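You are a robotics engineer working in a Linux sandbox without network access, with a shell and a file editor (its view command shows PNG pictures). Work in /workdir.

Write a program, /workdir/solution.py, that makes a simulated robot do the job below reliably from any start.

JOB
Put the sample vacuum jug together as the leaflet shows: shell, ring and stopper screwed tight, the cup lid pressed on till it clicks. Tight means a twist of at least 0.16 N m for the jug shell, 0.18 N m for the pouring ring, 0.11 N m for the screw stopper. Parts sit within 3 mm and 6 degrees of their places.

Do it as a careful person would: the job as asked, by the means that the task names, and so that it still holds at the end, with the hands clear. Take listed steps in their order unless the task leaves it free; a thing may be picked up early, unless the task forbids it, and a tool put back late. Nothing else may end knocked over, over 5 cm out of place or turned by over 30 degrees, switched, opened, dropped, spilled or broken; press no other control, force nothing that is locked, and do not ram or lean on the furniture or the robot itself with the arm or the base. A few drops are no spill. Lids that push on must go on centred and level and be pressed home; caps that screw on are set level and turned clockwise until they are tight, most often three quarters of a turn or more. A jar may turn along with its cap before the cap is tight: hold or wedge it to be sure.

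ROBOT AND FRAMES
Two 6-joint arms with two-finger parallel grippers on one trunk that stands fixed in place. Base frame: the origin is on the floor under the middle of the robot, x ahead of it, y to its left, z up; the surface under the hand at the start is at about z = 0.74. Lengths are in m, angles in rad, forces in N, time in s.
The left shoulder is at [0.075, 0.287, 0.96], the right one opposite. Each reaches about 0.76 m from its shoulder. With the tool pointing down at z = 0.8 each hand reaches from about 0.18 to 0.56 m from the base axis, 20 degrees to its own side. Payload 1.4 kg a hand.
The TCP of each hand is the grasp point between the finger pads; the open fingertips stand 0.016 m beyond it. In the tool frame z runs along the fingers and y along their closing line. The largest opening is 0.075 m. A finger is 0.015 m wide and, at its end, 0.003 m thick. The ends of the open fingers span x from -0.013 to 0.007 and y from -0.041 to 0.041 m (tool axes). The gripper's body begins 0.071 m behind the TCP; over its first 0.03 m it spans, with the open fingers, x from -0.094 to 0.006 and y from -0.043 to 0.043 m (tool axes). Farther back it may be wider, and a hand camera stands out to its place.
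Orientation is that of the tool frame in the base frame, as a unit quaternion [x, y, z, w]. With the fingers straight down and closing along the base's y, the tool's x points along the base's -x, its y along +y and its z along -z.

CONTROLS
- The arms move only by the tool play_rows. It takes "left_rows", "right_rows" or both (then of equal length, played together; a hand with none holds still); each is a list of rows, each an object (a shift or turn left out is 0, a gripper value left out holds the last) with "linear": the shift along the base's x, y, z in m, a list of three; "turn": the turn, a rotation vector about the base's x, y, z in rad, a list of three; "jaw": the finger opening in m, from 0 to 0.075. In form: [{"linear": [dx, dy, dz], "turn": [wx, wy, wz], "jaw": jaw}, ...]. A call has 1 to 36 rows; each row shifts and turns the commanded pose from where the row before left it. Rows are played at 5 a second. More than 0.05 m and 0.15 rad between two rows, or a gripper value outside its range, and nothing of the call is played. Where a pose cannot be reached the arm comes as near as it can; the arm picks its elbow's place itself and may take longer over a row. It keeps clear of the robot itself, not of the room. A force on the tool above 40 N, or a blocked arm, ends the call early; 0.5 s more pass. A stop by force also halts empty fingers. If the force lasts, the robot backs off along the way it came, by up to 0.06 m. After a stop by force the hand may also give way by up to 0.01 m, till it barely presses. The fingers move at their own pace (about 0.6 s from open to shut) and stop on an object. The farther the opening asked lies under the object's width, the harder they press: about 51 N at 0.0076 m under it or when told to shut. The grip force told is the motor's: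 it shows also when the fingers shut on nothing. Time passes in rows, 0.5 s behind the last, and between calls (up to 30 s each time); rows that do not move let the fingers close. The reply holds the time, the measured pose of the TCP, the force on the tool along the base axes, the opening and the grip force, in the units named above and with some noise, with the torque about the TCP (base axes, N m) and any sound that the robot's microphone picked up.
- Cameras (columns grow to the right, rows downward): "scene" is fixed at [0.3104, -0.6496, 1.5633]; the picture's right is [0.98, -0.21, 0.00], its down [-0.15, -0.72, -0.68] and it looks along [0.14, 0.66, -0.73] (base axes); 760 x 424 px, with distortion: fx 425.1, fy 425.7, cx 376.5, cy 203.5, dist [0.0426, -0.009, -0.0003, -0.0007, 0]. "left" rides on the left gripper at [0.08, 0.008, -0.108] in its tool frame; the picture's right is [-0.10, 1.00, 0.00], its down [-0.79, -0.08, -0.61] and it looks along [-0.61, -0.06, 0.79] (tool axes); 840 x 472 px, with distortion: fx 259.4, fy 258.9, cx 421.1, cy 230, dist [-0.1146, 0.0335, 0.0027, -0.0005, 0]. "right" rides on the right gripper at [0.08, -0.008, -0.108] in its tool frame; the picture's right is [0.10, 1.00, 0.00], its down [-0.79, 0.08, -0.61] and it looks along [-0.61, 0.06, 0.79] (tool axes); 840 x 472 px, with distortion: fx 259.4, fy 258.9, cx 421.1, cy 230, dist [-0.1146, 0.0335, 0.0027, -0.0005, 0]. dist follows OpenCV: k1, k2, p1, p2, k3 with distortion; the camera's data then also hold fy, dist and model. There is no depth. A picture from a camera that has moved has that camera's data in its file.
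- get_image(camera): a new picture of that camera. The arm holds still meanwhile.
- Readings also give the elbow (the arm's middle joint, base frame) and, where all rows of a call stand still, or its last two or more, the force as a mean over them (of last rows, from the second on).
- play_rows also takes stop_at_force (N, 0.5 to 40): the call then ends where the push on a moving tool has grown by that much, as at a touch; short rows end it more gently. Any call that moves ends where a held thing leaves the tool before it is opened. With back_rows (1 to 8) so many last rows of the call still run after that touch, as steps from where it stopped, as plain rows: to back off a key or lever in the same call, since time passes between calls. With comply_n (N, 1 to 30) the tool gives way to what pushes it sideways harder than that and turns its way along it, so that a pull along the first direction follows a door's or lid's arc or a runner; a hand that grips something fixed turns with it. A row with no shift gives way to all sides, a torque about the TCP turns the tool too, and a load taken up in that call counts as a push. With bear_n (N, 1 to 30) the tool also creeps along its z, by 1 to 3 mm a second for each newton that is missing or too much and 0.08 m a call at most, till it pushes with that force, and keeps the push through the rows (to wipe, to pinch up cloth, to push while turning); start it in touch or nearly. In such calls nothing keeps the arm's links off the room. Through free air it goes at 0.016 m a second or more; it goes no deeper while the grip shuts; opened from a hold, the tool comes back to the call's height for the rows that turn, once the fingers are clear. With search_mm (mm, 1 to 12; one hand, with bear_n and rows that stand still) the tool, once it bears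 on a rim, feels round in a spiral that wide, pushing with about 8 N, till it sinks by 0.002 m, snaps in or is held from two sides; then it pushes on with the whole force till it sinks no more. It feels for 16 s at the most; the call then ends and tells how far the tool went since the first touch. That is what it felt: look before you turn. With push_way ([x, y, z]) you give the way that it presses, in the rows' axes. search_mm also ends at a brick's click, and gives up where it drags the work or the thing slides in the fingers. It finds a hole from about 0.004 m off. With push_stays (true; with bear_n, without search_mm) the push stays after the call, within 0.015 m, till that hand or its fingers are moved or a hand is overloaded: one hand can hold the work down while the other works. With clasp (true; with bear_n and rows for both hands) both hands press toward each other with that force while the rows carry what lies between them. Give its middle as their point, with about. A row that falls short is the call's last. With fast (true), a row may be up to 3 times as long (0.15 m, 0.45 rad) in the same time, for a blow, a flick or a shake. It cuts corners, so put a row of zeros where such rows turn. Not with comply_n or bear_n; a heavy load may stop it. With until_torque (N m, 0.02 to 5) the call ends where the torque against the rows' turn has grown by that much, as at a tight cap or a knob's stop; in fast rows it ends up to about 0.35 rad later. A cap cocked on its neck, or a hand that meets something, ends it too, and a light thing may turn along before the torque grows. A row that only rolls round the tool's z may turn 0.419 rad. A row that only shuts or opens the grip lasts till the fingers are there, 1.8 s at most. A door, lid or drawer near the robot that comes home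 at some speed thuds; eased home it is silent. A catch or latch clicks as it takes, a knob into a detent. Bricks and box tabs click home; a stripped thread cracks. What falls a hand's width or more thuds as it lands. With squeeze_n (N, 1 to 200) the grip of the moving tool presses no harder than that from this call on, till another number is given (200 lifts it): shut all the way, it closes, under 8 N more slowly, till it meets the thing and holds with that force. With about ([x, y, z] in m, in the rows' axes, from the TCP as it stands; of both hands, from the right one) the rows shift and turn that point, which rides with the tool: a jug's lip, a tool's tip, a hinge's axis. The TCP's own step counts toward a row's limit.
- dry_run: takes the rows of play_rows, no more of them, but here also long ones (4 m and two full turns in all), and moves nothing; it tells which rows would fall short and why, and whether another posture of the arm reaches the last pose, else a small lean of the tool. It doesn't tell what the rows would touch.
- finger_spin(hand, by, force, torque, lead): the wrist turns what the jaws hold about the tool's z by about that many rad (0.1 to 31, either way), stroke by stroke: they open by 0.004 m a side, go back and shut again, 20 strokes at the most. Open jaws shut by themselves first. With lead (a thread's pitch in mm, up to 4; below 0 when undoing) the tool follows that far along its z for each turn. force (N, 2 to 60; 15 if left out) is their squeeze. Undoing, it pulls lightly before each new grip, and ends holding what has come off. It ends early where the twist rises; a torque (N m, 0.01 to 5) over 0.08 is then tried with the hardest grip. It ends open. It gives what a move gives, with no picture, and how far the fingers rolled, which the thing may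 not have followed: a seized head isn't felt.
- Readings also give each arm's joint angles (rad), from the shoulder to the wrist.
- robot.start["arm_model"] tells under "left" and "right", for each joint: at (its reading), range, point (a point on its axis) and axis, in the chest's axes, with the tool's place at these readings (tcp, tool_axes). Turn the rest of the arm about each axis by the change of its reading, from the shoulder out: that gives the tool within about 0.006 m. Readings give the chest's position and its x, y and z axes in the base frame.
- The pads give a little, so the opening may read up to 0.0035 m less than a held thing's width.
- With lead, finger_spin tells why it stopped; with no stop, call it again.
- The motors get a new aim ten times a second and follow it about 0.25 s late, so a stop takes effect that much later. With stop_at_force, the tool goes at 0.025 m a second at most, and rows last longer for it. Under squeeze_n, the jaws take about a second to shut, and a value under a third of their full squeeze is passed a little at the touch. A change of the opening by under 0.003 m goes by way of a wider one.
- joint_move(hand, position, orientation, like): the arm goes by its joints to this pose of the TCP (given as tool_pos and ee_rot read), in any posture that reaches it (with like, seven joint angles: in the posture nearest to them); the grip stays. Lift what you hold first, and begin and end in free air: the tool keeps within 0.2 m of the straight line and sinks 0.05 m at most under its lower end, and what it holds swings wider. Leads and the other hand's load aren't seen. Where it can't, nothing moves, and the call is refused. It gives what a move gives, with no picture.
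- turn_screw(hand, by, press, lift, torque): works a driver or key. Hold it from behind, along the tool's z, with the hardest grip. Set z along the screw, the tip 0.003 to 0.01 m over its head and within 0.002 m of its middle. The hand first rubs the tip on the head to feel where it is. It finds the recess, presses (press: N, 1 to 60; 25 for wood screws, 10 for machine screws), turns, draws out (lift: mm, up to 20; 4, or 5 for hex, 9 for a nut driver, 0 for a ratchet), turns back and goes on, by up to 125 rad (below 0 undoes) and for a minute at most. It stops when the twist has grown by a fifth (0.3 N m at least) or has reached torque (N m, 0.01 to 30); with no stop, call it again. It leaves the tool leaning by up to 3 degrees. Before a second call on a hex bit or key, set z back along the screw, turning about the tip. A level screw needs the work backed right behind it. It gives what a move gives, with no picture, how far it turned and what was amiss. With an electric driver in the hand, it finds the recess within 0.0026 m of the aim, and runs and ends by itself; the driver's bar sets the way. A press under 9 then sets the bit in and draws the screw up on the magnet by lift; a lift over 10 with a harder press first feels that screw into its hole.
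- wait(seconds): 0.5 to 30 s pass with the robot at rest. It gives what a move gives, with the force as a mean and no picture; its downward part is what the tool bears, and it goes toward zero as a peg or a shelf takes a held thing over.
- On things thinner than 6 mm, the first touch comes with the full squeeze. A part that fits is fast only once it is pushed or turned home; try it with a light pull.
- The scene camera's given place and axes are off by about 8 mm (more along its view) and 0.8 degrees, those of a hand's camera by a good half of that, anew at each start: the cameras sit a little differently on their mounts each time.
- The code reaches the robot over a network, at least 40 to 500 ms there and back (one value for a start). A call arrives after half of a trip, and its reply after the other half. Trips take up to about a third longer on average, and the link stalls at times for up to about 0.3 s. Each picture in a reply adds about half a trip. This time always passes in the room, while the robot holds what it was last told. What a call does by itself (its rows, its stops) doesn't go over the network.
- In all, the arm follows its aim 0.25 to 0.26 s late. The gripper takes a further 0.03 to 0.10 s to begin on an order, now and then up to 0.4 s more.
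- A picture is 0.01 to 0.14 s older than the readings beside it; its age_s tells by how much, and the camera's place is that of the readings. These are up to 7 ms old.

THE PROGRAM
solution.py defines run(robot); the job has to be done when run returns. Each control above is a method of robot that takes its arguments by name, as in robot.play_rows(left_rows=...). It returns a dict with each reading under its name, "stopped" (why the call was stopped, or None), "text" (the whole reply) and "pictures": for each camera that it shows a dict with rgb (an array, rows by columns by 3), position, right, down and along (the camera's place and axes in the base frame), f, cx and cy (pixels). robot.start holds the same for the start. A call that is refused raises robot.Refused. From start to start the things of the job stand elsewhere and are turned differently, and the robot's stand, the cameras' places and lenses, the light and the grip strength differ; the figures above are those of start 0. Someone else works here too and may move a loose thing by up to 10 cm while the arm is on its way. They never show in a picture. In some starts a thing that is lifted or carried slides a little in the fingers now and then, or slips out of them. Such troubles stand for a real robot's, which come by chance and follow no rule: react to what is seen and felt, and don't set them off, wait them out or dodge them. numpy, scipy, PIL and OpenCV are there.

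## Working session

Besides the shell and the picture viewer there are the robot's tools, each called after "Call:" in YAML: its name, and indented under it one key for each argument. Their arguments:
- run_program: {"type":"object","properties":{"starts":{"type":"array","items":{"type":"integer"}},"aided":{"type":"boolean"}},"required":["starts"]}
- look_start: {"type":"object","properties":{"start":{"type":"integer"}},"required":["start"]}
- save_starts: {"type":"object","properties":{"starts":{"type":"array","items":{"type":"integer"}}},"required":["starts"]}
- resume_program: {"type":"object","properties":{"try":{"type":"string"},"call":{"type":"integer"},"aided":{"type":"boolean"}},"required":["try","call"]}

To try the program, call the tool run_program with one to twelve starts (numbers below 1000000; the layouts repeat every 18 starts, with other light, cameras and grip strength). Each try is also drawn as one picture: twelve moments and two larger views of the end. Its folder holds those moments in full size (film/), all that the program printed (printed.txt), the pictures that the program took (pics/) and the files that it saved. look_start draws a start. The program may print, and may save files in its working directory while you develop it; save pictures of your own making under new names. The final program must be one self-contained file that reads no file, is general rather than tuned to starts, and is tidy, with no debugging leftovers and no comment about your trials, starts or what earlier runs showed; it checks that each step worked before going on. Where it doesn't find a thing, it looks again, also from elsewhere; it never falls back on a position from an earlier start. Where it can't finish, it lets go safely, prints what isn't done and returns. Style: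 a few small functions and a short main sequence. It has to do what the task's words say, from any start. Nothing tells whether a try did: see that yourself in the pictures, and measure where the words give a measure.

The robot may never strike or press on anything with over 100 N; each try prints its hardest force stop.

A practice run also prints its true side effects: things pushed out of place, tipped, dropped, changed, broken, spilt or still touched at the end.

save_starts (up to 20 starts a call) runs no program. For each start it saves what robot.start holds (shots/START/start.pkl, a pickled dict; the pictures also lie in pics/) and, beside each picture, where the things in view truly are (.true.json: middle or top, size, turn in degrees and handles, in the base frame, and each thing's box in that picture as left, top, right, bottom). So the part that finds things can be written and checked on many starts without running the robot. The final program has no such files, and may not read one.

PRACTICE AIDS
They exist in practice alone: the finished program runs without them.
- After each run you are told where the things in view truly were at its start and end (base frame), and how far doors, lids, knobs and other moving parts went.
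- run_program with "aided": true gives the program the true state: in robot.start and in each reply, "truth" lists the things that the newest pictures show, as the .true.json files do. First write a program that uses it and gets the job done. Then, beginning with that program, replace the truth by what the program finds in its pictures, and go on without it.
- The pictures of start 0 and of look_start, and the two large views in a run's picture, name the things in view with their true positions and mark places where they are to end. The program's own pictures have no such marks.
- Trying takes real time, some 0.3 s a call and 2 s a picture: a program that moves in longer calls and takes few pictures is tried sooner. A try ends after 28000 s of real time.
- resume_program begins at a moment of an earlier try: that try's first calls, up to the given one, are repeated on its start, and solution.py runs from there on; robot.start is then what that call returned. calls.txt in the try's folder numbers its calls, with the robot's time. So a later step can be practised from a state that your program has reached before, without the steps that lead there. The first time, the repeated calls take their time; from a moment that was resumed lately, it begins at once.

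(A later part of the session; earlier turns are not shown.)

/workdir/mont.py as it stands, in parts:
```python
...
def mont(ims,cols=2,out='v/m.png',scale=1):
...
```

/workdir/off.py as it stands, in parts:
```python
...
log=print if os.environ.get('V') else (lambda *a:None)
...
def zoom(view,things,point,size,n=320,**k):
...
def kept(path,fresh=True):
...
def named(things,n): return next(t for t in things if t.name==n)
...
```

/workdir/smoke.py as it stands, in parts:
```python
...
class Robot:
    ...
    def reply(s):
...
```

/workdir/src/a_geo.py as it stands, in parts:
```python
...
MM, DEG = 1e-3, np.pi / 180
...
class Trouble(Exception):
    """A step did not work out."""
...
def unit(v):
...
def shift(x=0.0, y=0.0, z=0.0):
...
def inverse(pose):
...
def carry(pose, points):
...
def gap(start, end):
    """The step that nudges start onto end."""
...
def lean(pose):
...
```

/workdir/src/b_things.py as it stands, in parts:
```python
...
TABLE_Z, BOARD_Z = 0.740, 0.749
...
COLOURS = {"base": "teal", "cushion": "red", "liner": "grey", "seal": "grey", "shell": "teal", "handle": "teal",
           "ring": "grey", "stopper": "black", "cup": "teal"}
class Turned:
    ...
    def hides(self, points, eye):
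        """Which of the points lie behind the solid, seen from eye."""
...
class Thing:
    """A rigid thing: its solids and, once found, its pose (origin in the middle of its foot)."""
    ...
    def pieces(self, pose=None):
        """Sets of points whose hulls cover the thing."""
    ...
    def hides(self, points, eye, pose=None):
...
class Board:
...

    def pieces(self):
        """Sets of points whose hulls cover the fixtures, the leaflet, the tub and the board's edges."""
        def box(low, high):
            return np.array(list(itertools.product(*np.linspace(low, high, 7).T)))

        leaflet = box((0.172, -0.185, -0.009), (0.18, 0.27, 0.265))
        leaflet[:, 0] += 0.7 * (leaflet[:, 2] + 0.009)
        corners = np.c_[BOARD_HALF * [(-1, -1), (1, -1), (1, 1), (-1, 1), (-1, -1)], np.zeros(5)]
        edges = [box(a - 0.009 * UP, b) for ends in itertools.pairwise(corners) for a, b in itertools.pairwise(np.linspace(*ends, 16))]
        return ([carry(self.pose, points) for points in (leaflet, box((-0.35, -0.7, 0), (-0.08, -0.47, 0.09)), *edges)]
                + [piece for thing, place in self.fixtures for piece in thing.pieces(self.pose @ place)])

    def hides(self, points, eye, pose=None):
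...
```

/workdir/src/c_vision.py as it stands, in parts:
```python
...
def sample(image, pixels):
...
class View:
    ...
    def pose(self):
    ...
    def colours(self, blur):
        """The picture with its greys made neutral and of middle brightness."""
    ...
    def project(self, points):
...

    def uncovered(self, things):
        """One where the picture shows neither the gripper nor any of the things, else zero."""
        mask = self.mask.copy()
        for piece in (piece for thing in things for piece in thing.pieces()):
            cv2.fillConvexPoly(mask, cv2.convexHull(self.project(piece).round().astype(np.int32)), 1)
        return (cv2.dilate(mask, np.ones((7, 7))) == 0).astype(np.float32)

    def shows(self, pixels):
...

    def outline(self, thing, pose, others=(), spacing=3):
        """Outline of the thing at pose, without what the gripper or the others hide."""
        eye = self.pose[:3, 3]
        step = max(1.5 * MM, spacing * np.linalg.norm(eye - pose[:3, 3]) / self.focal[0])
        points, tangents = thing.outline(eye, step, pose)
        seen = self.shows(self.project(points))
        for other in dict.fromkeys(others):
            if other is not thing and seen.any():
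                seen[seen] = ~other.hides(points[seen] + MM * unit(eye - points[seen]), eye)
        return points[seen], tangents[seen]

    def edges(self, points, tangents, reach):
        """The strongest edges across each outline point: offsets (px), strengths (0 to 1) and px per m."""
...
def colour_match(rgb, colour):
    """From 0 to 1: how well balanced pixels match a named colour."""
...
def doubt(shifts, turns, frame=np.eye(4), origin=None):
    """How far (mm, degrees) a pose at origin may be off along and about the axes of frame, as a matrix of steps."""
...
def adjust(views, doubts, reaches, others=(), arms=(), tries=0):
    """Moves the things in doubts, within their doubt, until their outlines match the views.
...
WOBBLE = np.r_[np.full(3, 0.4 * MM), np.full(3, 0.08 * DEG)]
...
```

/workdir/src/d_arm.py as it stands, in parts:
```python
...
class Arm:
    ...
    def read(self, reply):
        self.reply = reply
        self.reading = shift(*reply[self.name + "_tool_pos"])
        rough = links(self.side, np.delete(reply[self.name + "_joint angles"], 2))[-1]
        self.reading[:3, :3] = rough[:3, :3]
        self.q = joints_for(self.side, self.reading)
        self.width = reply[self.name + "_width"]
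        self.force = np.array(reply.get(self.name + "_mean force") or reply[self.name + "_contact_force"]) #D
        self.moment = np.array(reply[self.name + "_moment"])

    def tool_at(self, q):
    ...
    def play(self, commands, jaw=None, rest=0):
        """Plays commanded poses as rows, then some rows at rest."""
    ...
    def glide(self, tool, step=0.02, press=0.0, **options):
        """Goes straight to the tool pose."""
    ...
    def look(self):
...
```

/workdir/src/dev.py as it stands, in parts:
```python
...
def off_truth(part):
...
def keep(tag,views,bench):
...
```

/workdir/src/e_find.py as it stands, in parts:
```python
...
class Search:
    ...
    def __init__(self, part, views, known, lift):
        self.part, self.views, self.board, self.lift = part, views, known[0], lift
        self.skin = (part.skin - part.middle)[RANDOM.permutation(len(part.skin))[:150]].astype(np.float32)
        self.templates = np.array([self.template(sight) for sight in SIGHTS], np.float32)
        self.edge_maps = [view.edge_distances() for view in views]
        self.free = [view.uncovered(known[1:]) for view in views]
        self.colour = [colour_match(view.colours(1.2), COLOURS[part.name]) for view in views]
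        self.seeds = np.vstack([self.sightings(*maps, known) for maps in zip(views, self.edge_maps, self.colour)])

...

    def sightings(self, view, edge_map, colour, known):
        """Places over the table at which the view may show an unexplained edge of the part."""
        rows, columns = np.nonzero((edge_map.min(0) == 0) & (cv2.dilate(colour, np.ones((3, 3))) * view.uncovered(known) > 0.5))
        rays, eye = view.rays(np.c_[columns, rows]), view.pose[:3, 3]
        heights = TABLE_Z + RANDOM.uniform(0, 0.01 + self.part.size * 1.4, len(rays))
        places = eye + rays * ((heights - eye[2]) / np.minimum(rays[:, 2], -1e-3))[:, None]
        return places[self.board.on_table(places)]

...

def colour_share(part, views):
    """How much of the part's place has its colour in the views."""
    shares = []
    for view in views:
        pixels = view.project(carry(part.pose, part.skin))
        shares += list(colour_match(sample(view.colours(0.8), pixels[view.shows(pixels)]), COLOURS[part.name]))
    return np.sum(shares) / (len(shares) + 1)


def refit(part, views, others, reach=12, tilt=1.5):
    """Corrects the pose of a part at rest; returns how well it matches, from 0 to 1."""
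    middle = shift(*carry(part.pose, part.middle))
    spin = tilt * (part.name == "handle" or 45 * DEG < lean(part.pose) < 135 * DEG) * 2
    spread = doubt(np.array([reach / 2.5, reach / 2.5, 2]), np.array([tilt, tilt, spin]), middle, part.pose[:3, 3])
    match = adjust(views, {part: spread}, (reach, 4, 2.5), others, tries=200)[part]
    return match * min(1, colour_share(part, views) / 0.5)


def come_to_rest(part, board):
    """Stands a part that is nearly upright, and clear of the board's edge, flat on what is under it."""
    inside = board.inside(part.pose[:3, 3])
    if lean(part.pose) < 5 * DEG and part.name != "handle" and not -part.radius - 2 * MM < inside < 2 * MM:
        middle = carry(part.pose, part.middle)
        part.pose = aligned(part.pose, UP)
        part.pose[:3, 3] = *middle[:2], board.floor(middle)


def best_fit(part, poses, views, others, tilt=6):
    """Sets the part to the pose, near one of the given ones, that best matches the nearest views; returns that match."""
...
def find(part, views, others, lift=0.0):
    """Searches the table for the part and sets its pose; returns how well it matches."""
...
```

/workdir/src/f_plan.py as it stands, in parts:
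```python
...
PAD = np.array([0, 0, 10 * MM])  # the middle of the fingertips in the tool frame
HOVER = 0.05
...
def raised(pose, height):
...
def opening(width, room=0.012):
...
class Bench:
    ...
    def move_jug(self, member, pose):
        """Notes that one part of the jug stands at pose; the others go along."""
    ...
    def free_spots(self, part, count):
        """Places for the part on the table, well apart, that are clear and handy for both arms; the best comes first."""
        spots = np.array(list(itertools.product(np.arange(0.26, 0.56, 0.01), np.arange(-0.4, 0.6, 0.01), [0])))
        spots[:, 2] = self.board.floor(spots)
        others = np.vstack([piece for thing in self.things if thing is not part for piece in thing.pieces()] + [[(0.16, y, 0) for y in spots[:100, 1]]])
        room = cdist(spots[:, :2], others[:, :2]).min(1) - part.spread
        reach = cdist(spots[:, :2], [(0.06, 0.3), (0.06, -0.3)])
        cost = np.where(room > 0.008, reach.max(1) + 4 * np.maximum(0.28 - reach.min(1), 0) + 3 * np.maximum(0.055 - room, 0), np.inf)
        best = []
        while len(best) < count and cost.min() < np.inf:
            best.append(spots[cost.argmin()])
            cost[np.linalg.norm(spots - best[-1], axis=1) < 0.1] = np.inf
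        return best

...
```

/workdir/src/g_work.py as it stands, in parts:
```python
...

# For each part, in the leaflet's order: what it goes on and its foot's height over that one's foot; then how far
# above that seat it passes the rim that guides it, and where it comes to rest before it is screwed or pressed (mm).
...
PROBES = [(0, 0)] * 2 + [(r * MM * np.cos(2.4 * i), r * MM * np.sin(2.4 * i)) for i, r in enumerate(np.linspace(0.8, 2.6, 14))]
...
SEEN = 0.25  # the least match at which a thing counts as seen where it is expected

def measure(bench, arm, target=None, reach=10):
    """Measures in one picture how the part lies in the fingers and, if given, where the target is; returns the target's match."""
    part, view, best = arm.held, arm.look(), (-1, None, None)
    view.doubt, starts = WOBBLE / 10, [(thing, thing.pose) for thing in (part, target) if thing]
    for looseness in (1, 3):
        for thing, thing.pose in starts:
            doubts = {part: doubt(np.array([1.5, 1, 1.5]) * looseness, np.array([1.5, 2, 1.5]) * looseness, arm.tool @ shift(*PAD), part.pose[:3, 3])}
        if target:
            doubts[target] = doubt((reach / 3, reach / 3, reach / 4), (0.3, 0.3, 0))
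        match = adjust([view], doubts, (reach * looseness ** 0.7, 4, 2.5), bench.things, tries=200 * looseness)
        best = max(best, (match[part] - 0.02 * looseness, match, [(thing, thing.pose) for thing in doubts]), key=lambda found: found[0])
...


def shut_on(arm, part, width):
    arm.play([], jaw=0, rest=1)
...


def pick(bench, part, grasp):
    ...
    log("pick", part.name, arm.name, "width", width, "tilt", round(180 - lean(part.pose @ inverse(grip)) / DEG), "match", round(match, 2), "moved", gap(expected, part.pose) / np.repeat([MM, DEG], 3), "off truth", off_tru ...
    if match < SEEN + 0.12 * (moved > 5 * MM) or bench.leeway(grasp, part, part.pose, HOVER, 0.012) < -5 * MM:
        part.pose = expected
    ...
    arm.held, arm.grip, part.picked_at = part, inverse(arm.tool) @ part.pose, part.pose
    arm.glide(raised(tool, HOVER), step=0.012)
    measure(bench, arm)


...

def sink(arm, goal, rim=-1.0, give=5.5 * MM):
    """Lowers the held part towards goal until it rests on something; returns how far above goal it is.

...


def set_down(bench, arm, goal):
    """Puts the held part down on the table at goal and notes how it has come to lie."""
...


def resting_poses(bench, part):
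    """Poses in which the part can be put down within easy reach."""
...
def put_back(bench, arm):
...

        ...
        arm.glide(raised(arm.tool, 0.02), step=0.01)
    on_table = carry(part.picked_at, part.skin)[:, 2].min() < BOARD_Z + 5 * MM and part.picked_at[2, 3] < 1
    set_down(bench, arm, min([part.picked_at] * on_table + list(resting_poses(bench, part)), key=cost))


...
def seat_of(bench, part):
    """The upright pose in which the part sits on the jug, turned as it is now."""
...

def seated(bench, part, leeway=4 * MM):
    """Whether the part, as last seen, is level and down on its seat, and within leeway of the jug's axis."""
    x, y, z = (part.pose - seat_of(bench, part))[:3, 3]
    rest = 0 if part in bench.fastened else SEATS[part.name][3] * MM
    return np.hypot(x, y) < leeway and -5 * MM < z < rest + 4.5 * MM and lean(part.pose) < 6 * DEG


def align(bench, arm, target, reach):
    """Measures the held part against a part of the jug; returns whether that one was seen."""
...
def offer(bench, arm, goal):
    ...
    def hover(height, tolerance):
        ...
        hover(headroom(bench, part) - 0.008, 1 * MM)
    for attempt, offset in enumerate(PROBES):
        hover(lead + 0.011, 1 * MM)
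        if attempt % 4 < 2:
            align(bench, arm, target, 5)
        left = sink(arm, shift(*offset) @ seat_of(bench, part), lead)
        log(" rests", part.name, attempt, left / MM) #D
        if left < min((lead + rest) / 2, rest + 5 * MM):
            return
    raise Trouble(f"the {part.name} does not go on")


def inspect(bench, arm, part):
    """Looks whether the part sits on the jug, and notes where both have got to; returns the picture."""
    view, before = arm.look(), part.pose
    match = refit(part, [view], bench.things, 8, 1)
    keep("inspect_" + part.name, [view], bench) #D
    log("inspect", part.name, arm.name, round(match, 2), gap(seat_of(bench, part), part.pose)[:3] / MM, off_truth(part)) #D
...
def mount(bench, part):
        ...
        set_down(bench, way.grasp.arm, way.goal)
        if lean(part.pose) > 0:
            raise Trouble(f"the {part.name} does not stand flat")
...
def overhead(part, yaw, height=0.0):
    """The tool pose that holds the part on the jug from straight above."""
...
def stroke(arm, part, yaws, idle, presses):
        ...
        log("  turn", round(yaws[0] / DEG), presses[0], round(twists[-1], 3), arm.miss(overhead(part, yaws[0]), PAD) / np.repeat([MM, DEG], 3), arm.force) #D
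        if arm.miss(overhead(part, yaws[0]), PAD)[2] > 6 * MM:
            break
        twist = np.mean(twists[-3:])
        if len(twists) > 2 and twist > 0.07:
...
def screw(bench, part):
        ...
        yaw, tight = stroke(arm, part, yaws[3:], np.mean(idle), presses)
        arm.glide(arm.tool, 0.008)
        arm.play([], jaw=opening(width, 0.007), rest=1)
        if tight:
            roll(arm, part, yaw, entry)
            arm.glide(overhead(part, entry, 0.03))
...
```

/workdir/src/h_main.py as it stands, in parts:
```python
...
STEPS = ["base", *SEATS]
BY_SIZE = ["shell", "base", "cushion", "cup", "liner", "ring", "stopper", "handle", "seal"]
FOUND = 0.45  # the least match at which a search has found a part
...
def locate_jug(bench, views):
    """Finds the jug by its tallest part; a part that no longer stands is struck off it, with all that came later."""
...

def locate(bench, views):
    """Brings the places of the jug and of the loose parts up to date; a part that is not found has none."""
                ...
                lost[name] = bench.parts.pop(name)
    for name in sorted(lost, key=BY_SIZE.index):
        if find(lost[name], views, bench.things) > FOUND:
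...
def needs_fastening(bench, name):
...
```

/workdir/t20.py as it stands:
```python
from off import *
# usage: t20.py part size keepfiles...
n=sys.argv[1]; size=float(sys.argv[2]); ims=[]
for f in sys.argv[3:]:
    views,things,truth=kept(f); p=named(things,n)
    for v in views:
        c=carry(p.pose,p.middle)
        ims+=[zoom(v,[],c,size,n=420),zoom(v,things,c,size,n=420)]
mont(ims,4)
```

Call:
run_program:
  starts: [7,3]

```text
start 7: the program ran to its end; ended at 213 s after 101 calls; force stops 0; side effects: none; picture: runs/015_start7/film.png
truly, at the start (base frame, m): rubber cushion middle [0.503, 0.443, 0.755], turned 50.0 degrees; silvered glass liner middle [0.604, 0.383, 0.829], turned -171.0 degrees; neck seal middle [0.52, -0.104, 0.755], turned 11.0 degrees; jug handle middle [0.63, -0.086, 0.763], turned 77.0 degrees; jug shell middle [0.47, 0.638, 0.833], turned -143.0 degrees; pouring ring middle [0.356, 0.331, 0.755], turned 169.0 degrees; screw stopper middle [0.383, 0.196, 0.763], turned 46.0 degrees; cup lid middle [0.476, 0.07, 0.766], turned 170.0 degrees; tea towel middle [0.373, -0.247, 0.78], its own corners [[0.345, -0.214, 0.745], [0.468, -0.292, 0.745], [0.437, -0.208, 0.745], [0.272, -0.221, 0.745]], 17% lying open; blue towel tub middle [0.39, -0.265, 0.767], turned -90.0 degrees; jug base middle [0.555, 0.27, 0.76], turned -90.0 degrees; grey work board middle [0.605, 0.27, 0.8], turned -90.0 degrees
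truly, at the end (base frame, m): rubber cushion middle [0.503, 0.443, 0.755], turned 50.0 degrees; silvered glass liner middle [0.604, 0.383, 0.829], turned -171.0 degrees; neck seal middle [0.52, -0.104, 0.755], turned 11.0 degrees; jug handle middle [0.63, -0.086, 0.763], turned 77.0 degrees; jug shell middle [0.47, 0.638, 0.833], turned -143.0 degrees; pouring ring middle [0.356, 0.331, 0.755], turned 169.0 degrees; screw stopper middle [0.383, 0.196, 0.763], turned 46.0 degrees; cup lid middle [0.476, 0.07, 0.766], turned 170.0 degrees; tea towel middle [0.373, -0.247, 0.78], its own corners [[0.345, -0.214, 0.745], [0.468, -0.292, 0.745], [0.437, -0.208, 0.745], [0.272, -0.221, 0.745]], 17% lying open; blue towel tub middle [0.39, -0.265, 0.767], turned -90.0 degrees; jug base middle [0.555, 0.27, 0.76], turned -90.0 degrees

start 3: the program ran to its end; ended at 175 s after 101 calls; force stops 0; side effects: none; picture: runs/015_start3/film.png
truly, at the start (base frame, m): rubber cushion middle [0.371, 0.208, 0.751], turned 79.0 degrees; silvered glass liner middle [0.537, 0.324, 0.829], turned 47.0 degrees; neck seal middle [0.548, 0.152, 0.755], turned 160.0 degrees; jug handle middle [0.524, -0.342, 0.763], turned -27.0 degrees; jug shell middle [0.364, 0.337, 0.83], turned -27.0 degrees; pouring ring middle [0.633, -0.065, 0.764], turned -15.0 degrees; screw stopper middle [0.217, -0.268, 0.763], turned 52.0 degrees; cup lid middle [0.303, -0.202, 0.757], turned 27.0 degrees; jug base middle [0.505, -0.03, 0.76], turned -90.0 degrees; grey work board middle [0.555, -0.03, 0.8], turned -90.0 degrees
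truly, at the end (base frame, m): rubber cushion middle [0.371, 0.208, 0.751], turned 79.0 degrees; silvered glass liner middle [0.537, 0.324, 0.829], turned 47.0 degrees; neck seal middle [0.548, 0.152, 0.755], turned 160.0 degrees; jug handle middle [0.524, -0.342, 0.763], turned -27.0 degrees; jug shell middle [0.364, 0.337, 0.83], turned -27.0 degrees; pouring ring middle [0.633, -0.065, 0.764], turned -15.0 degrees; screw stopper middle [0.217, -0.268, 0.763], turned 52.0 degrees; cup lid middle [0.303, -0.202, 0.757], turned 27.0 degrees; tea towel middle [0.323, -0.547, 0.78], its own corners [[0.295, -0.514, 0.745], [0.418, -0.592, 0.745], [0.387, -0.508, 0.745], [0.222, -0.521, 0.745]], 17% lying open; blue towel tub middle [0.34, -0.565, 0.767], turned -90.0 degrees; jug base middle [0.505, -0.03, 0.76], turned -90.0 degrees; grey work board middle [0.555, -0.03, 0.8], turned -90.0 degrees
```

```bash
cd /workdir; cat runs/015_start7/out.txt runs/015_start3/out.txt
```

```text
[17] direct mean [ 0.239 -0.137 -0.07  -0.086 -0.006  0.034 -0.094 -0.184] sd [0.624 0.55  0.856 0.079 0.172 0.163 0.161 0.052]
[31] dither mean [-0.326  0.081 -0.518  0.052  0.007  0.097 -0.029  0.06 ] sd [0.462 0.388 0.864 0.059 0.145 0.199 0.177 0.1  ]
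[45] updown mean [ 0.384  0.444 -0.285 -0.05   0.007  0.052 -0.023  0.083] sd [0.586 0.412 1.05  0.11  0.192 0.127 0.14  0.045]
[59] updownslow mean [-0.067  0.361 -0.324  0.006  0.038  0.011  0.071  0.09 ] sd [0.49  0.31  1.437 0.075 0.159 0.203 0.124 0.05 ]
[73] joint1 mean [ 1.027  0.674  1.566 -0.262 -0.336  0.104 -0.168 -0.114] sd [0.532 0.485 0.817 0.141 0.142 0.219 0.183 0.153]
[87] rock mean [ 0.132  0.306 -1.561 -0.048 -0.027  0.383 -0.333 -0.001] sd [0.411 0.455 0.705 0.088 0.104 0.177 0.192 0.081]
[101] rock1 mean [-0.22   0.547 -2.694 -0.028  0.307  0.175  0.003 -0.026] sd [0.559 0.555 0.258 0.131 0.147 0.196 0.191 0.115]
[17] direct mean [-0.261  0.048  0.422 -0.047 -0.056 -0.027  0.066 -0.186] sd [0.655 0.526 0.711 0.093 0.175 0.174 0.143 0.055]
[31] dither mean [-0.434  0.504 -0.364  0.019 -0.138  0.241 -0.09   0.049] sd [0.333 0.296 0.507 0.069 0.11  0.129 0.115 0.085]
[45] updown mean [-0.177  0.59  -0.078 -0.018 -0.077  0.1    0.031  0.065] sd [0.316 0.614 1.329 0.095 0.187 0.144 0.113 0.052]
[59] updownslow mean [-0.221  0.677  0.176 -0.016 -0.088  0.053  0.097  0.072] sd [0.573 0.33  1.006 0.096 0.197 0.176 0.108 0.039]
[73] joint1 mean [ 0.766  1.451  2.343 -0.281 -0.615  0.272 -0.181 -0.069] sd [0.288 0.493 0.691 0.064 0.121 0.198 0.156 0.114]
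[87] rock mean [-0.007  0.691 -1.331 -0.021 -0.161  0.495 -0.365  0.101] sd [0.288 0.344 0.468 0.063 0.108 0.196 0.216 0.093]
[101] rock1 mean [ 0.08   0.663 -2.371 -0.094  0.182  0.273 -0.129 -0.054] sd [0.293 0.381 0.382 0.091 0.163 0.163 0.146 0.122]
```

```bash
cd /workdir && python3 t20.py cushion 0.13 runs/014_start3/keep/{185,187,193,211}_measure_cushion.pkl runs/014_start7/keep/{175,181}_measure_cushion.pkl
```

```text
(no output)
```

View /workdir/v/m.png

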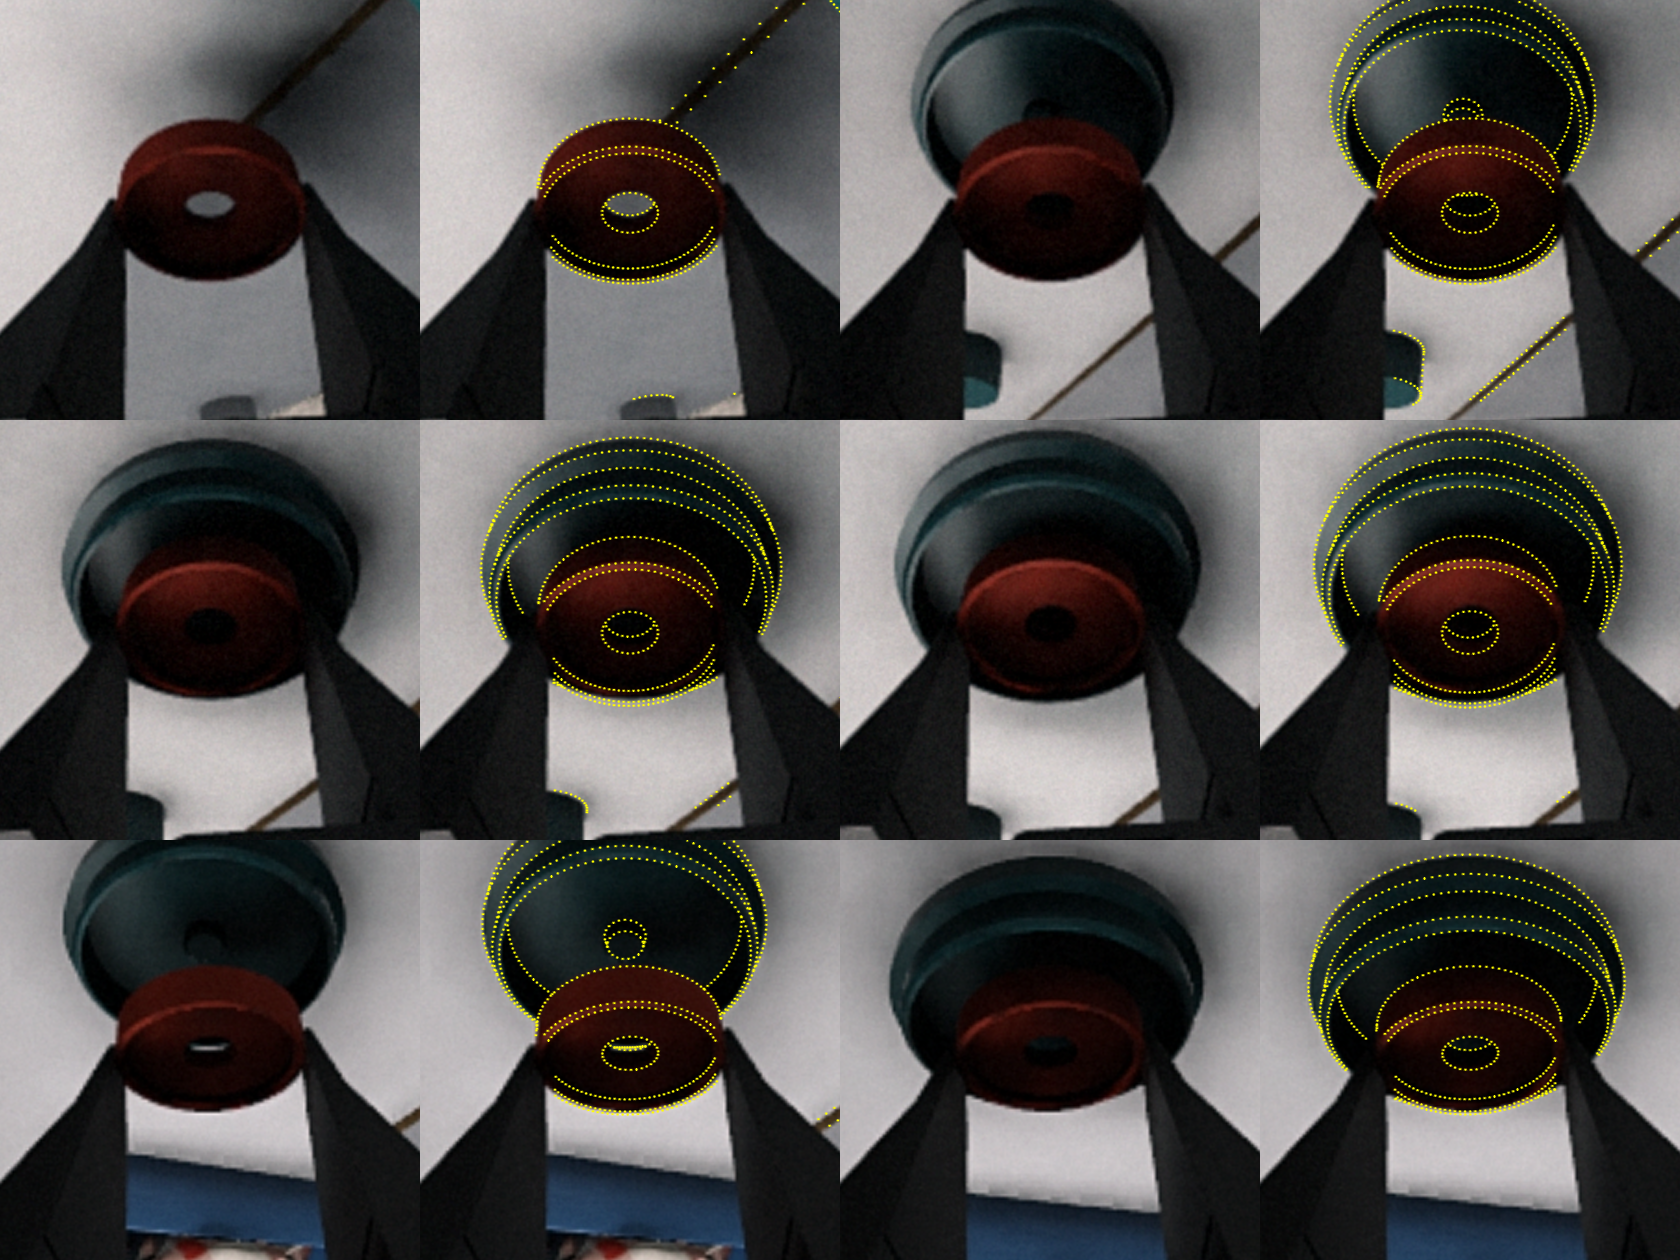

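```bash
cd /workdir && cat > t52.py <<'EOF'
from off import *
n=sys.argv[1]; size=float(sys.argv[2]); ims=[]
for f in sys.argv[3:]:
    views,things,truth=kept(f); p=named(things,n); c=carry(p.pose,p.middle)
    views=sorted([v for v in views if v.shows(v.project(c[None]))[0]] or views,key=lambda v:np.linalg.norm(v.pose[:3,3]-c))[:4]
    for v in views:
        start=p.pose
        print(f[-28:],'colour',round(colour_share(p,[v]),2),'edges',round(adjust([v],{p:doubt(1,1)},(4,2.5),things)[p],2)); p.pose=start
        ims+=[zoom(v,[],c,size,n=360),zoom(v,things,c,size,n=360)]
mont(ims,4)
EOF
python3 t52.py handle 0.2 runs/014_start2/keep/{572_hover_handle,606_hover_handle,604_locate}.pkl
```

```text
t2/keep/572_hover_handle.pkl colour 0.23 edges 0.51
t2/keep/606_hover_handle.pkl colour 0.37 edges 0.61
4_start2/keep/604_locate.pkl colour 0.71 edges 0.74
4_start2/keep/604_locate.pkl colour 0.51 edges 0.7
4_start2/keep/604_locate.pkl colour 0.32 edges 0.68
4_start2/keep/604_locate.pkl colour 0.36 edges 0.47
```

View /workdir/v/m.png

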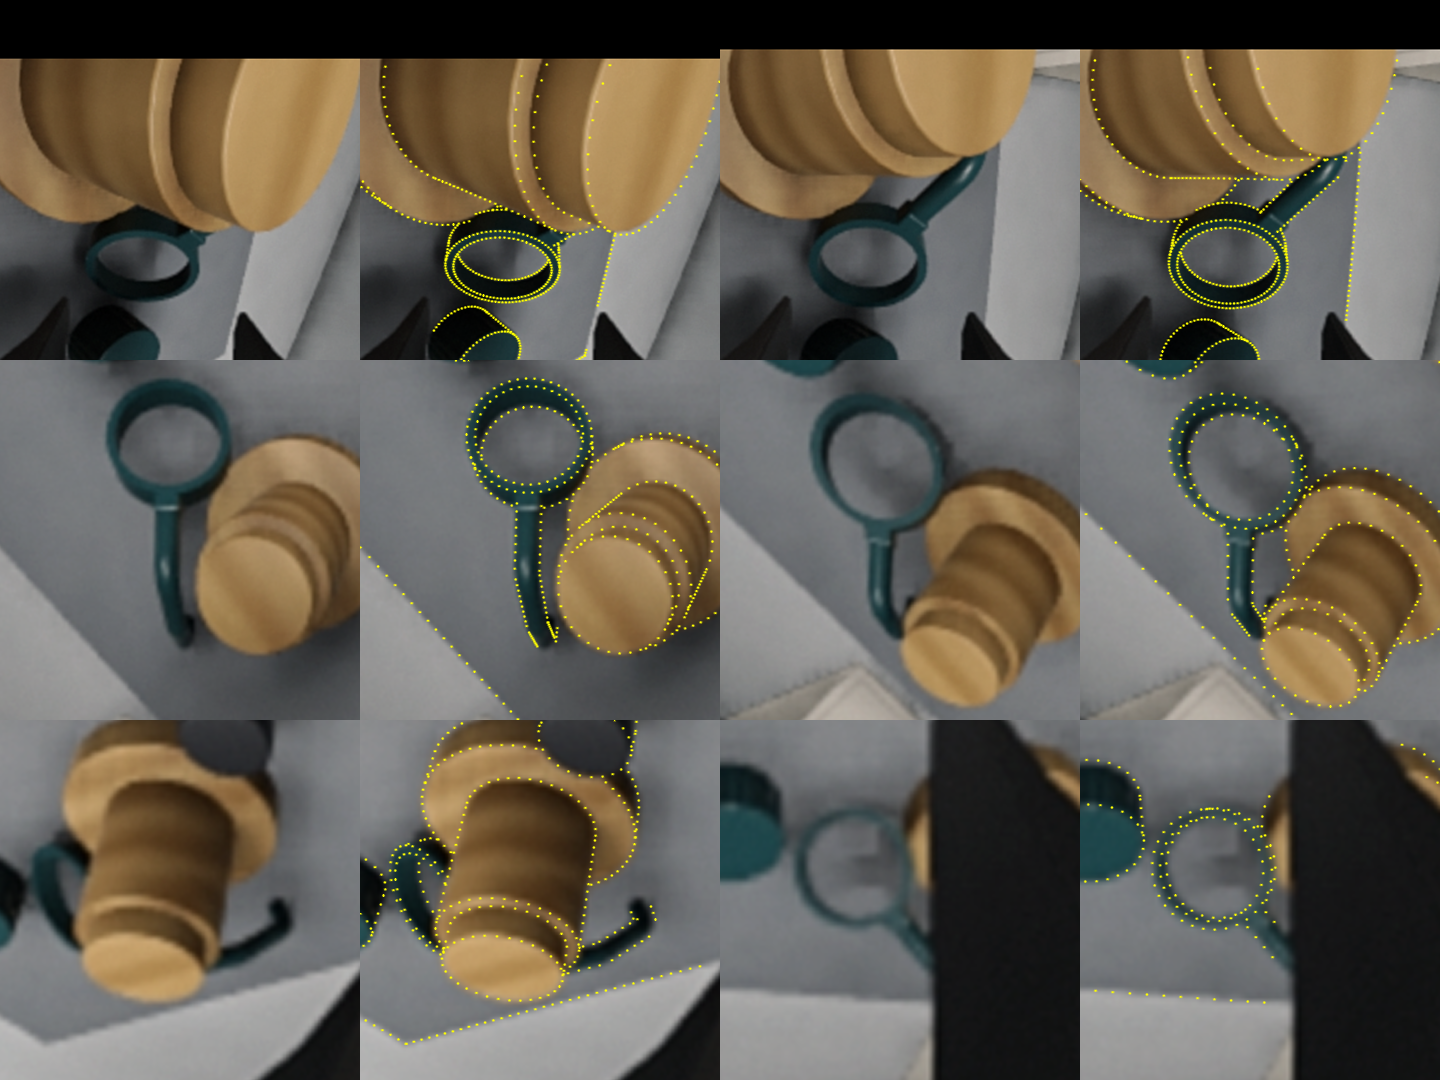

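```bash
cd /workdir && cp -r src src_ctx6 && python3 - <<'EOF'
import re
def sub(path,old,new,count=1):
    s=open(path).read(); assert s.count(old)>=1,(path,old[:60]); assert count==0 or s.count(old)==count,(path,old[:60],s.count(old)); open(path,'w').write(s.replace(old,new))
# --- arm
sub('src/d_arm.py','''        self.force = np.array(reply.get(self.name + "_mean force") or reply[self.name + "_contact_force"]) #D
        self.moment = np.array(reply[self.name + "_moment"])
''','''        self.force, self.moment = np.array(reply[self.name + "_contact_force"]), np.array(reply[self.name + "_moment"])
''')
# --- board pieces
sub('src/b_things.py','''    def pieces(self):
        """Sets of points whose hulls cover the fixtures, the leaflet, the tub and the board's edges."""
''','''    def pieces(self):
        return [piece for thing, place in self.fixtures for piece in thing.pieces(self.pose @ place)]

    def margins(self):
        """Sets of points whose hulls cover the leaflet, the tub and the board's edges."""
''')
sub('src/b_things.py','''        return ([carry(self.pose, points) for points in (leaflet, box((-0.35, -0.7, 0), (-0.08, -0.47, 0.09)), *edges)]
                + [piece for thing, place in self.fixtures for piece in thing.pieces(self.pose @ place)])
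''','''        return [carry(self.pose, points) for points in (leaflet, box((-0.35, -0.7, 0), (-0.08, -0.47, 0.09)), *edges)]
''')
sub('src/c_vision.py','''    def uncovered(self, things):
        """One where the picture shows neither the gripper nor any of the things, else zero."""
        mask = self.mask.copy()
        for piece in (piece for thing in things for piece in thing.pieces()):
''','''    def uncovered(self, pieces):
        """One where the picture shows neither the gripper nor the hull of any of the pieces, else zero."""
        mask = self.mask.copy()
        for piece in pieces:
''')
sub('src/c_vision.py','''        points, tangents = thing.outline(eye, step, pose)
        seen = self.shows(self.project(points))
        for other in dict.fromkeys(others):
            if other is not thing and seen.any():
                seen[seen] = ~other.hides(points[seen] + MM * unit(eye - points[seen]), eye)
        return points[seen], tangents[seen]
''','''        points, tangents = thing.outline(eye, step, pose)
        seen = self.sees(points, [other for other in dict.fromkeys(others) if other is not thing])
        return points[seen], tangents[seen]
''')
sub('src/c_vision.py','''    def outline(self, thing, pose, others=(), spacing=3):
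''','''    def sees(self, points, things):
        """Which of the points are in the picture and hidden neither by the gripper nor by the things."""
        eye, seen = self.pose[:3, 3], self.shows(self.project(points))
        for thing in things:
            if seen.any():
                seen[seen] = ~thing.hides(points[seen] + MM * unit(eye - points[seen]), eye)
        return seen

    def outline(self, thing, pose, others=(), spacing=3):
''')
sub('src/e_find.py','''        self.free = [view.uncovered(known[1:]) for view in views]
''','''        pieces = [piece for thing in known for piece in thing.pieces()]
        self.free = [view.uncovered(pieces) for view in views]
''')
sub('src/e_find.py','self.sightings(*maps, known)','self.sightings(*maps, pieces + self.board.margins())')
sub('src/e_find.py','def sightings(self, view, edge_map, colour, known):','def sightings(self, view, edge_map, colour, explained):')
sub('src/e_find.py','view.uncovered(known) > 0.5','view.uncovered(explained) > 0.5')
sub('src/e_find.py','''def colour_share(part, views):
    """How much of the part's place has its colour in the views."""
    shares = []
    for view in views:
        pixels = view.project(carry(part.pose, part.skin))
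        shares += list(colour_match(sample(view.colours(0.8), pixels[view.shows(pixels)]), COLOURS[part.name]))
''','''def colour_share(part, views, others):
    """How much of the part's place has its colour in the views."""
    shares, skin = [], carry(part.pose, part.skin[::3])
    for view in views:
        pixels = view.project(skin)[view.sees(skin, [other for other in others if other is not part])]
        shares += list(colour_match(sample(view.colours(0.8), pixels), COLOURS[part.name]))
''')
sub('src/e_find.py','colour_share(part, views) / 0.5','colour_share(part, views, others) / 0.45')
sub('src/f_plan.py','''        others = np.vstack([piece for thing in self.things if thing is not part for piece in thing.pieces()] + [[(0.16, y, 0) for y in spots[:100, 1]]])
''','''        pieces = [piece for thing in self.things if thing is not part for piece in thing.pieces()]
        others = np.vstack([*pieces, *self.board.margins(), [(0.16, y, 0) for y in spots[:100, 1]]])
''')
# --- work
w='src/g_work.py'
s=open(w).read()
a=s.index('# For each part'); b=s.index('PROBES')
s=s[:a]+'''# For each part, in the leaflet's order: what it goes on and its foot's height over that one's foot; then how far above
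# that seat it passes the rim that guides it, and how far at most it rests before it is screwed or pressed (mm).
SEATS = {"cushion": ("base", 3.3, 5, 2.5), "liner": ("base", 11.7, 5, 3), "seal": ("liner", 124.6, 35, 5), "shell": ("base", 9.5, 12.5, 10.4),
         "handle": ("shell", 139.5, 28.5, 5), "ring": ("shell", 152, 16, 11.5), "stopper": ("ring", 0, 30, 11), "cup": ("ring", 20, 10, 6)}
'''+s[b:]
a=s.index('def measure('); b=s.index('def shut_on')
s=s[:a]+'''def measure(bench, arm, target=None, reach=10, loosenesses=(0.3, 1, 3)):
    """Measures in one picture how the part lies in the fingers and, if given, where the target is; returns the target's match.

    The farther the part would have slid, the better the picture has to bear that out.
    """
    part, view, best = arm.held, arm.look(), (-1, None, None)
    view.doubt, starts = WOBBLE / 10, [(thing, thing.pose) for thing in (part, target) if thing]
    for looseness in loosenesses:
        for thing, thing.pose in starts:
            doubts = {part: doubt(np.array([1.5, 1, 1.5]) * looseness, np.array([1.5, 2, 1.5]) * looseness, arm.tool @ shift(*PAD), part.pose[:3, 3])}
        if target:
            doubts[target] = doubt((reach / 3, reach / 3, reach / 4), (0.3, 0.3, 0))
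        match = adjust([view], doubts, (max(reach, 8 * looseness), 4, 2.5), bench.things, tries=200 + int(150 * looseness))
        log("  loose", looseness, round(match[part], 2)) #D
        if match[part] > best[0] + 0.07 + 0.05 * (match[part] < 0.4):
            best = match[part], match, [(thing, thing.pose) for thing in doubts]
    for thing, thing.pose in best[2]:
        log(" measure", thing.name, round(best[1][thing], 2), gap(dict(starts)[thing], thing.pose) / np.repeat([MM, DEG], 3), "off truth", off_truth(thing)) #D
    keep("measure_" + part.name, [view], bench) #D
    arm.grip = inverse(arm.tool) @ part.pose
    if best[0] < 0.15:
        raise Trouble(f"the {part.name} is not seen in the fingers")
    return best[1].get(target)


'''+s[b:]
s=s.replace('''    arm.glide(raised(tool, HOVER), step=0.012)
    measure(bench, arm)
''','''    arm.glide(raised(tool, HOVER), step=0.012)
    measure(bench, arm, loosenesses=(1, 3))
''')
s=s.replace('if match < SEEN + 0.12 * (moved > 5 * MM) or','if match < SEEN + 0.12 * (moved > 4 * MM) or')
a=s.index('def sink('); b=s.index('def set_down')
s=s[:a]+'''def sink(arm, goal, rim=-1.0):
    """Lowers the held part towards goal until it rests on something; returns how far above goal it is.

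    It is kept centred on the way, most carefully at the height of the rim that it has to pass. Both the lag
    behind the command and the force count as resistance, since friction in the joints can feign either.
    """
    tool, point = goal @ inverse(arm.grip), arm.grip[:3, 3]
    miss, weights = arm.miss(tool, point), [arm.force[2]]
    height, pauses, resistance = -miss[2], 10, 0
    while resistance < 1 and height > -0.02:
        above_rim = -miss[2] - rim
        at_rim = -1.5 * MM < above_rim < 5 * MM and resistance < 0.55
        if at_rim and np.hypot(*miss[:2]) > 0.4 * MM + 0.2 * max(above_rim, 0) and pauses:
            pauses -= 1
        else:
            height -= 1.5 * MM if at_rim else np.clip(max(above_rim, min(-above_rim, -miss[2])) / 4, 2 * MM, 5 * MM)
        arm.glide(raised(tool, height))
        miss = arm.miss(tool, point)
        resistance = (-miss[2] - height) / 0.011 + np.clip(arm.force[2] - np.mean(weights), 0, 3.5) / 5.5
        log("  sink", round(height / MM, 1), round(resistance, 2), miss / np.repeat([MM, DEG], 3), arm.force, arm.moment) #D
        if resistance < 0.55:
            arm.trim[:2] += 0.6 * miss[:2]
        if resistance < 0.25:
            weights.append(arm.force[2])
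    return -miss[2]


'''+s[b:]
s=s.replace('''    on_table = carry(part.picked_at, part.skin)[:, 2].min() < BOARD_Z + 5 * MM and part.picked_at[2, 3] < 1
    set_down(bench, arm, min([part.picked_at] * on_table + list(resting_poses(bench, part)), key=cost))
''','''    poses = list(resting_poses(bench, part))
    if carry(part.picked_at, part.skin)[:, 2].min() < BOARD_Z + 5 * MM and not over_jug(bench, part.picked_at):
        poses.append(part.picked_at)
    set_down(bench, arm, min(poses, key=cost))
''')
s=s.replace('''def seated(bench, part, leeway=4 * MM):''','''def over_jug(bench, pose):
    return bool(bench.jug) and np.linalg.norm((pose - bench.jug[0].pose)[:2, 3]) < 0.04


def seated(bench, part, leeway=4 * MM):''')
s=s.replace('''    rest = 0 if part in bench.fastened else SEATS[part.name][3] * MM
    return np.hypot(x, y) < leeway and -5 * MM < z < rest + 4.5 * MM and lean(part.pose) < 6 * DEG
''','''    rest = 3 * MM if part in bench.fastened else SEATS[part.name][3] * MM
    return np.hypot(x, y) < leeway and -5 * MM < z < rest + 1.5 * MM and lean(part.pose) < 6 * DEG
''')
a=s.index('    for attempt, offset in enumerate(PROBES):'); b=s.index('def inspect')
s=s[:a]+'''    for attempt, offset in enumerate(PROBES):
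        if attempt:
            arm.glide(raised(seat_of(bench, part), lead + 0.03) @ inverse(arm.grip))
        if attempt % 3 == 1:
            align(bench, arm, target, 6)
        hover(lead + 0.012, 1.2 * MM)
        if attempt == 0:
            align(bench, arm, target, 5)
        left = sink(arm, shift(*offset) @ seat_of(bench, part), lead)
        log(" rests", part.name, attempt, left / MM) #D
        if left < rest:
            return
    raise Trouble(f"the {part.name} does not go on")


'''+s[b:]
s=s.replace('if lean(part.pose) > 0:','if lean(part.pose) > 1e-3:')
s=s.replace('''        if arm.miss(overhead(part, yaws[0]), PAD)[2] > 6 * MM:
            break
''','''        if arm.miss(overhead(part, yaws[0]), PAD)[2] > (4 + presses[0] / 5) * MM:
            break
''')
s=s.replace('''        arm.glide(arm.tool, 0.008)
        arm.play([], jaw=opening(width, 0.007), rest=1)
''','''        arm.glide(arm.tool, 0.008)
        bench.move_jug(part, shift(*-arm.miss(overhead(part, yaw), PAD)[:2]) @ part.pose)
        arm.play([], jaw=opening(width, 0.007), rest=1)
''')
open(w,'w').write(s)
EOF
cat t18.py
```

```text
from off import *
for run in sys.argv[1:]:
    arms,views,truth,board=calibrated(run); things=[board]; o=run+' '; t0=time.time()
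    for n in ('shell','base','cushion','cup','liner','ring','stopper','handle','seal'):
        p=Thing(n); m=find(p,views,things)
        e=np.linalg.norm(carry(p.pose,p.middle)-truth[n]['centre'])/MM; dt=lean(p.pose)/DEG-truth[n]['tilt']
        bad=e>(6 if n!='handle' else 15) or abs(dt)>8
        if m>0.35: things.append(p)
        o+=f"{n[:3]} {m:.2f} {e:.0f}mm {dt:+.0f}{' BAD' if bad else ''}| "
    print(o,round(time.time()-t0))
    pickle.dump({t.name:t.pose for t in things},open(f'runs/{run}/found.pkl','wb'))
```

```bash
cd /workdir && python3 - <<'EOF'
def sub(path,old,new,count=1):
    s=open(path).read(); assert s.count(old)>=1,(path,old[:60]); assert count==0 or s.count(old)==count,(path,old[:60],s.count(old)); open(path,'w').write(s.replace(old,new))
p='src/h_main.py'; s=open(p).read()
a=s.index('def locate(bench'); b=s.index('    for name in sorted(lost')
s=s[:a]+'''def is_on_jug(bench, part, views):
    """Whether the part, last known over the jug, is seen on its seat and not better somewhere on the table."""
    if not (part and over_jug(bench, part.pose)):
        return False
    lead, rest = np.array(SEATS[part.name][2:]) * MM
    match = best_fit(part, [part.pose] + [raised(seat_of(bench, part), height) for height in (0, 0.7 * rest, lead)], views, bench.things, tilt=3)
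    log("on jug?", part.name, round(match, 2), gap(seat_of(bench, part), part.pose)[:3] / MM, off_truth(part)) #D
    return match > FOUND - 0.1 and seated(bench, part) and find(Thing(part.name), views, bench.things) < max(match, FOUND)


def locate(bench, views):
    """Brings the places of the jug and of the loose parts up to date; a part that is not found has none."""
    locate_jug(bench, views)
    if bench.jug and needs_fastening(bench, bench.jug[-1].name):
        bench.jug.pop()
    due = STEPS[len(bench.jug):][:1]
    if due and is_on_jug(bench, bench.parts.get(due[0]), views):
        bench.jug.append(bench.parts[due[0]])
    lost = {name: Thing(name) for name in BY_SIZE if name not in bench.parts}
    for name, part in list(bench.parts.items()):
        if part not in bench.jug and (name in due or best_fit(part, [part.pose], views, bench.things) < FOUND + 0.05):
            lost[name] = bench.parts.pop(name)
'''+s[b:]
open(p,'w').write(s)
sub('src/e_find.py','''    """Stands a part that is nearly upright, and clear of the board's edge, flat on what is under it."""
    inside = board.inside(part.pose[:3, 3])
    if lean(part.pose) < 5 * DEG and part.name != "handle" and not -part.radius - 2 * MM < inside < 2 * MM:
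''','''    """Stands a part that is nearly upright, and clear of the board's edge, flat on the table or the board."""
    inside, low = board.inside(part.pose[:3, 3]), part.pose[2, 3] < BOARD_Z + 8 * MM
    if low and lean(part.pose) < 5 * DEG and part.name != "handle" and not -part.radius - 2 * MM < inside < 2 * MM:
''')
EOF
ls runs | tr '\n' ' '; (OMP_NUM_THREADS=1 python3 t18.py 014_start2 014_start3 014_start7 2>&1 | tail -4) & OMP_NUM_THREADS=1 python3 t18.py 004_start0 004_start11 009_start25 2>&1 | tail -4; wait
```

```text
002_start0 003_start0 004_start0 004_start11 004_start14 004_start7 005_start20 006_start20 007_start20 008_start25 009_start25 010_start25 011_start25 012_start25 013_start25 014_start2 014_start3 014_start7 015_start3 015_start7   File "/workdir/src/d_arm.py", line 30, in __init__
    self.given_mount = self.seen_mount = inverse(self.reading) @ camera_pose(robot.start["pictures"][name])
                                                                             ~~~~~~~~~~~~~~~~~~~~~~~^^^^^^
KeyError: 'left'
014_start2 she 0.67 318mm +6 BAD| bas 0.60 289mm +0 BAD| cus 0.69 202mm +0 BAD| cup 0.86 600mm +0 BAD| lin 0.58 327mm +1 BAD| rin 0.72 463mm +10 BAD| sto 0.72 398mm +0 BAD| han 0.75 534mm +44 BAD| sea 0.82 56mm +1 BAD|  68
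014_start3 she 0.68 1mm +0| bas 0.63 238mm +0 BAD| cus 0.68 224mm +4 BAD| cup 0.91 2mm +0| lin 0.58 2mm +1| rin 0.62 2mm +1| sto 0.76 2mm +2| han 0.73 31mm -46 BAD| sea 0.82 3mm +1|  60
014_start7 she 0.73 663mm +0 BAD| bas 0.64 391mm +0 BAD| cus 0.78 497mm +1 BAD| cup 0.90 278mm +0 BAD| lin 0.65 508mm +1 BAD| rin 0.76 373mm +0 BAD| sto 0.75 274mm +1 BAD| han 0.74 392mm +43 BAD| sea 0.84 304mm +1 BAD|  53
```

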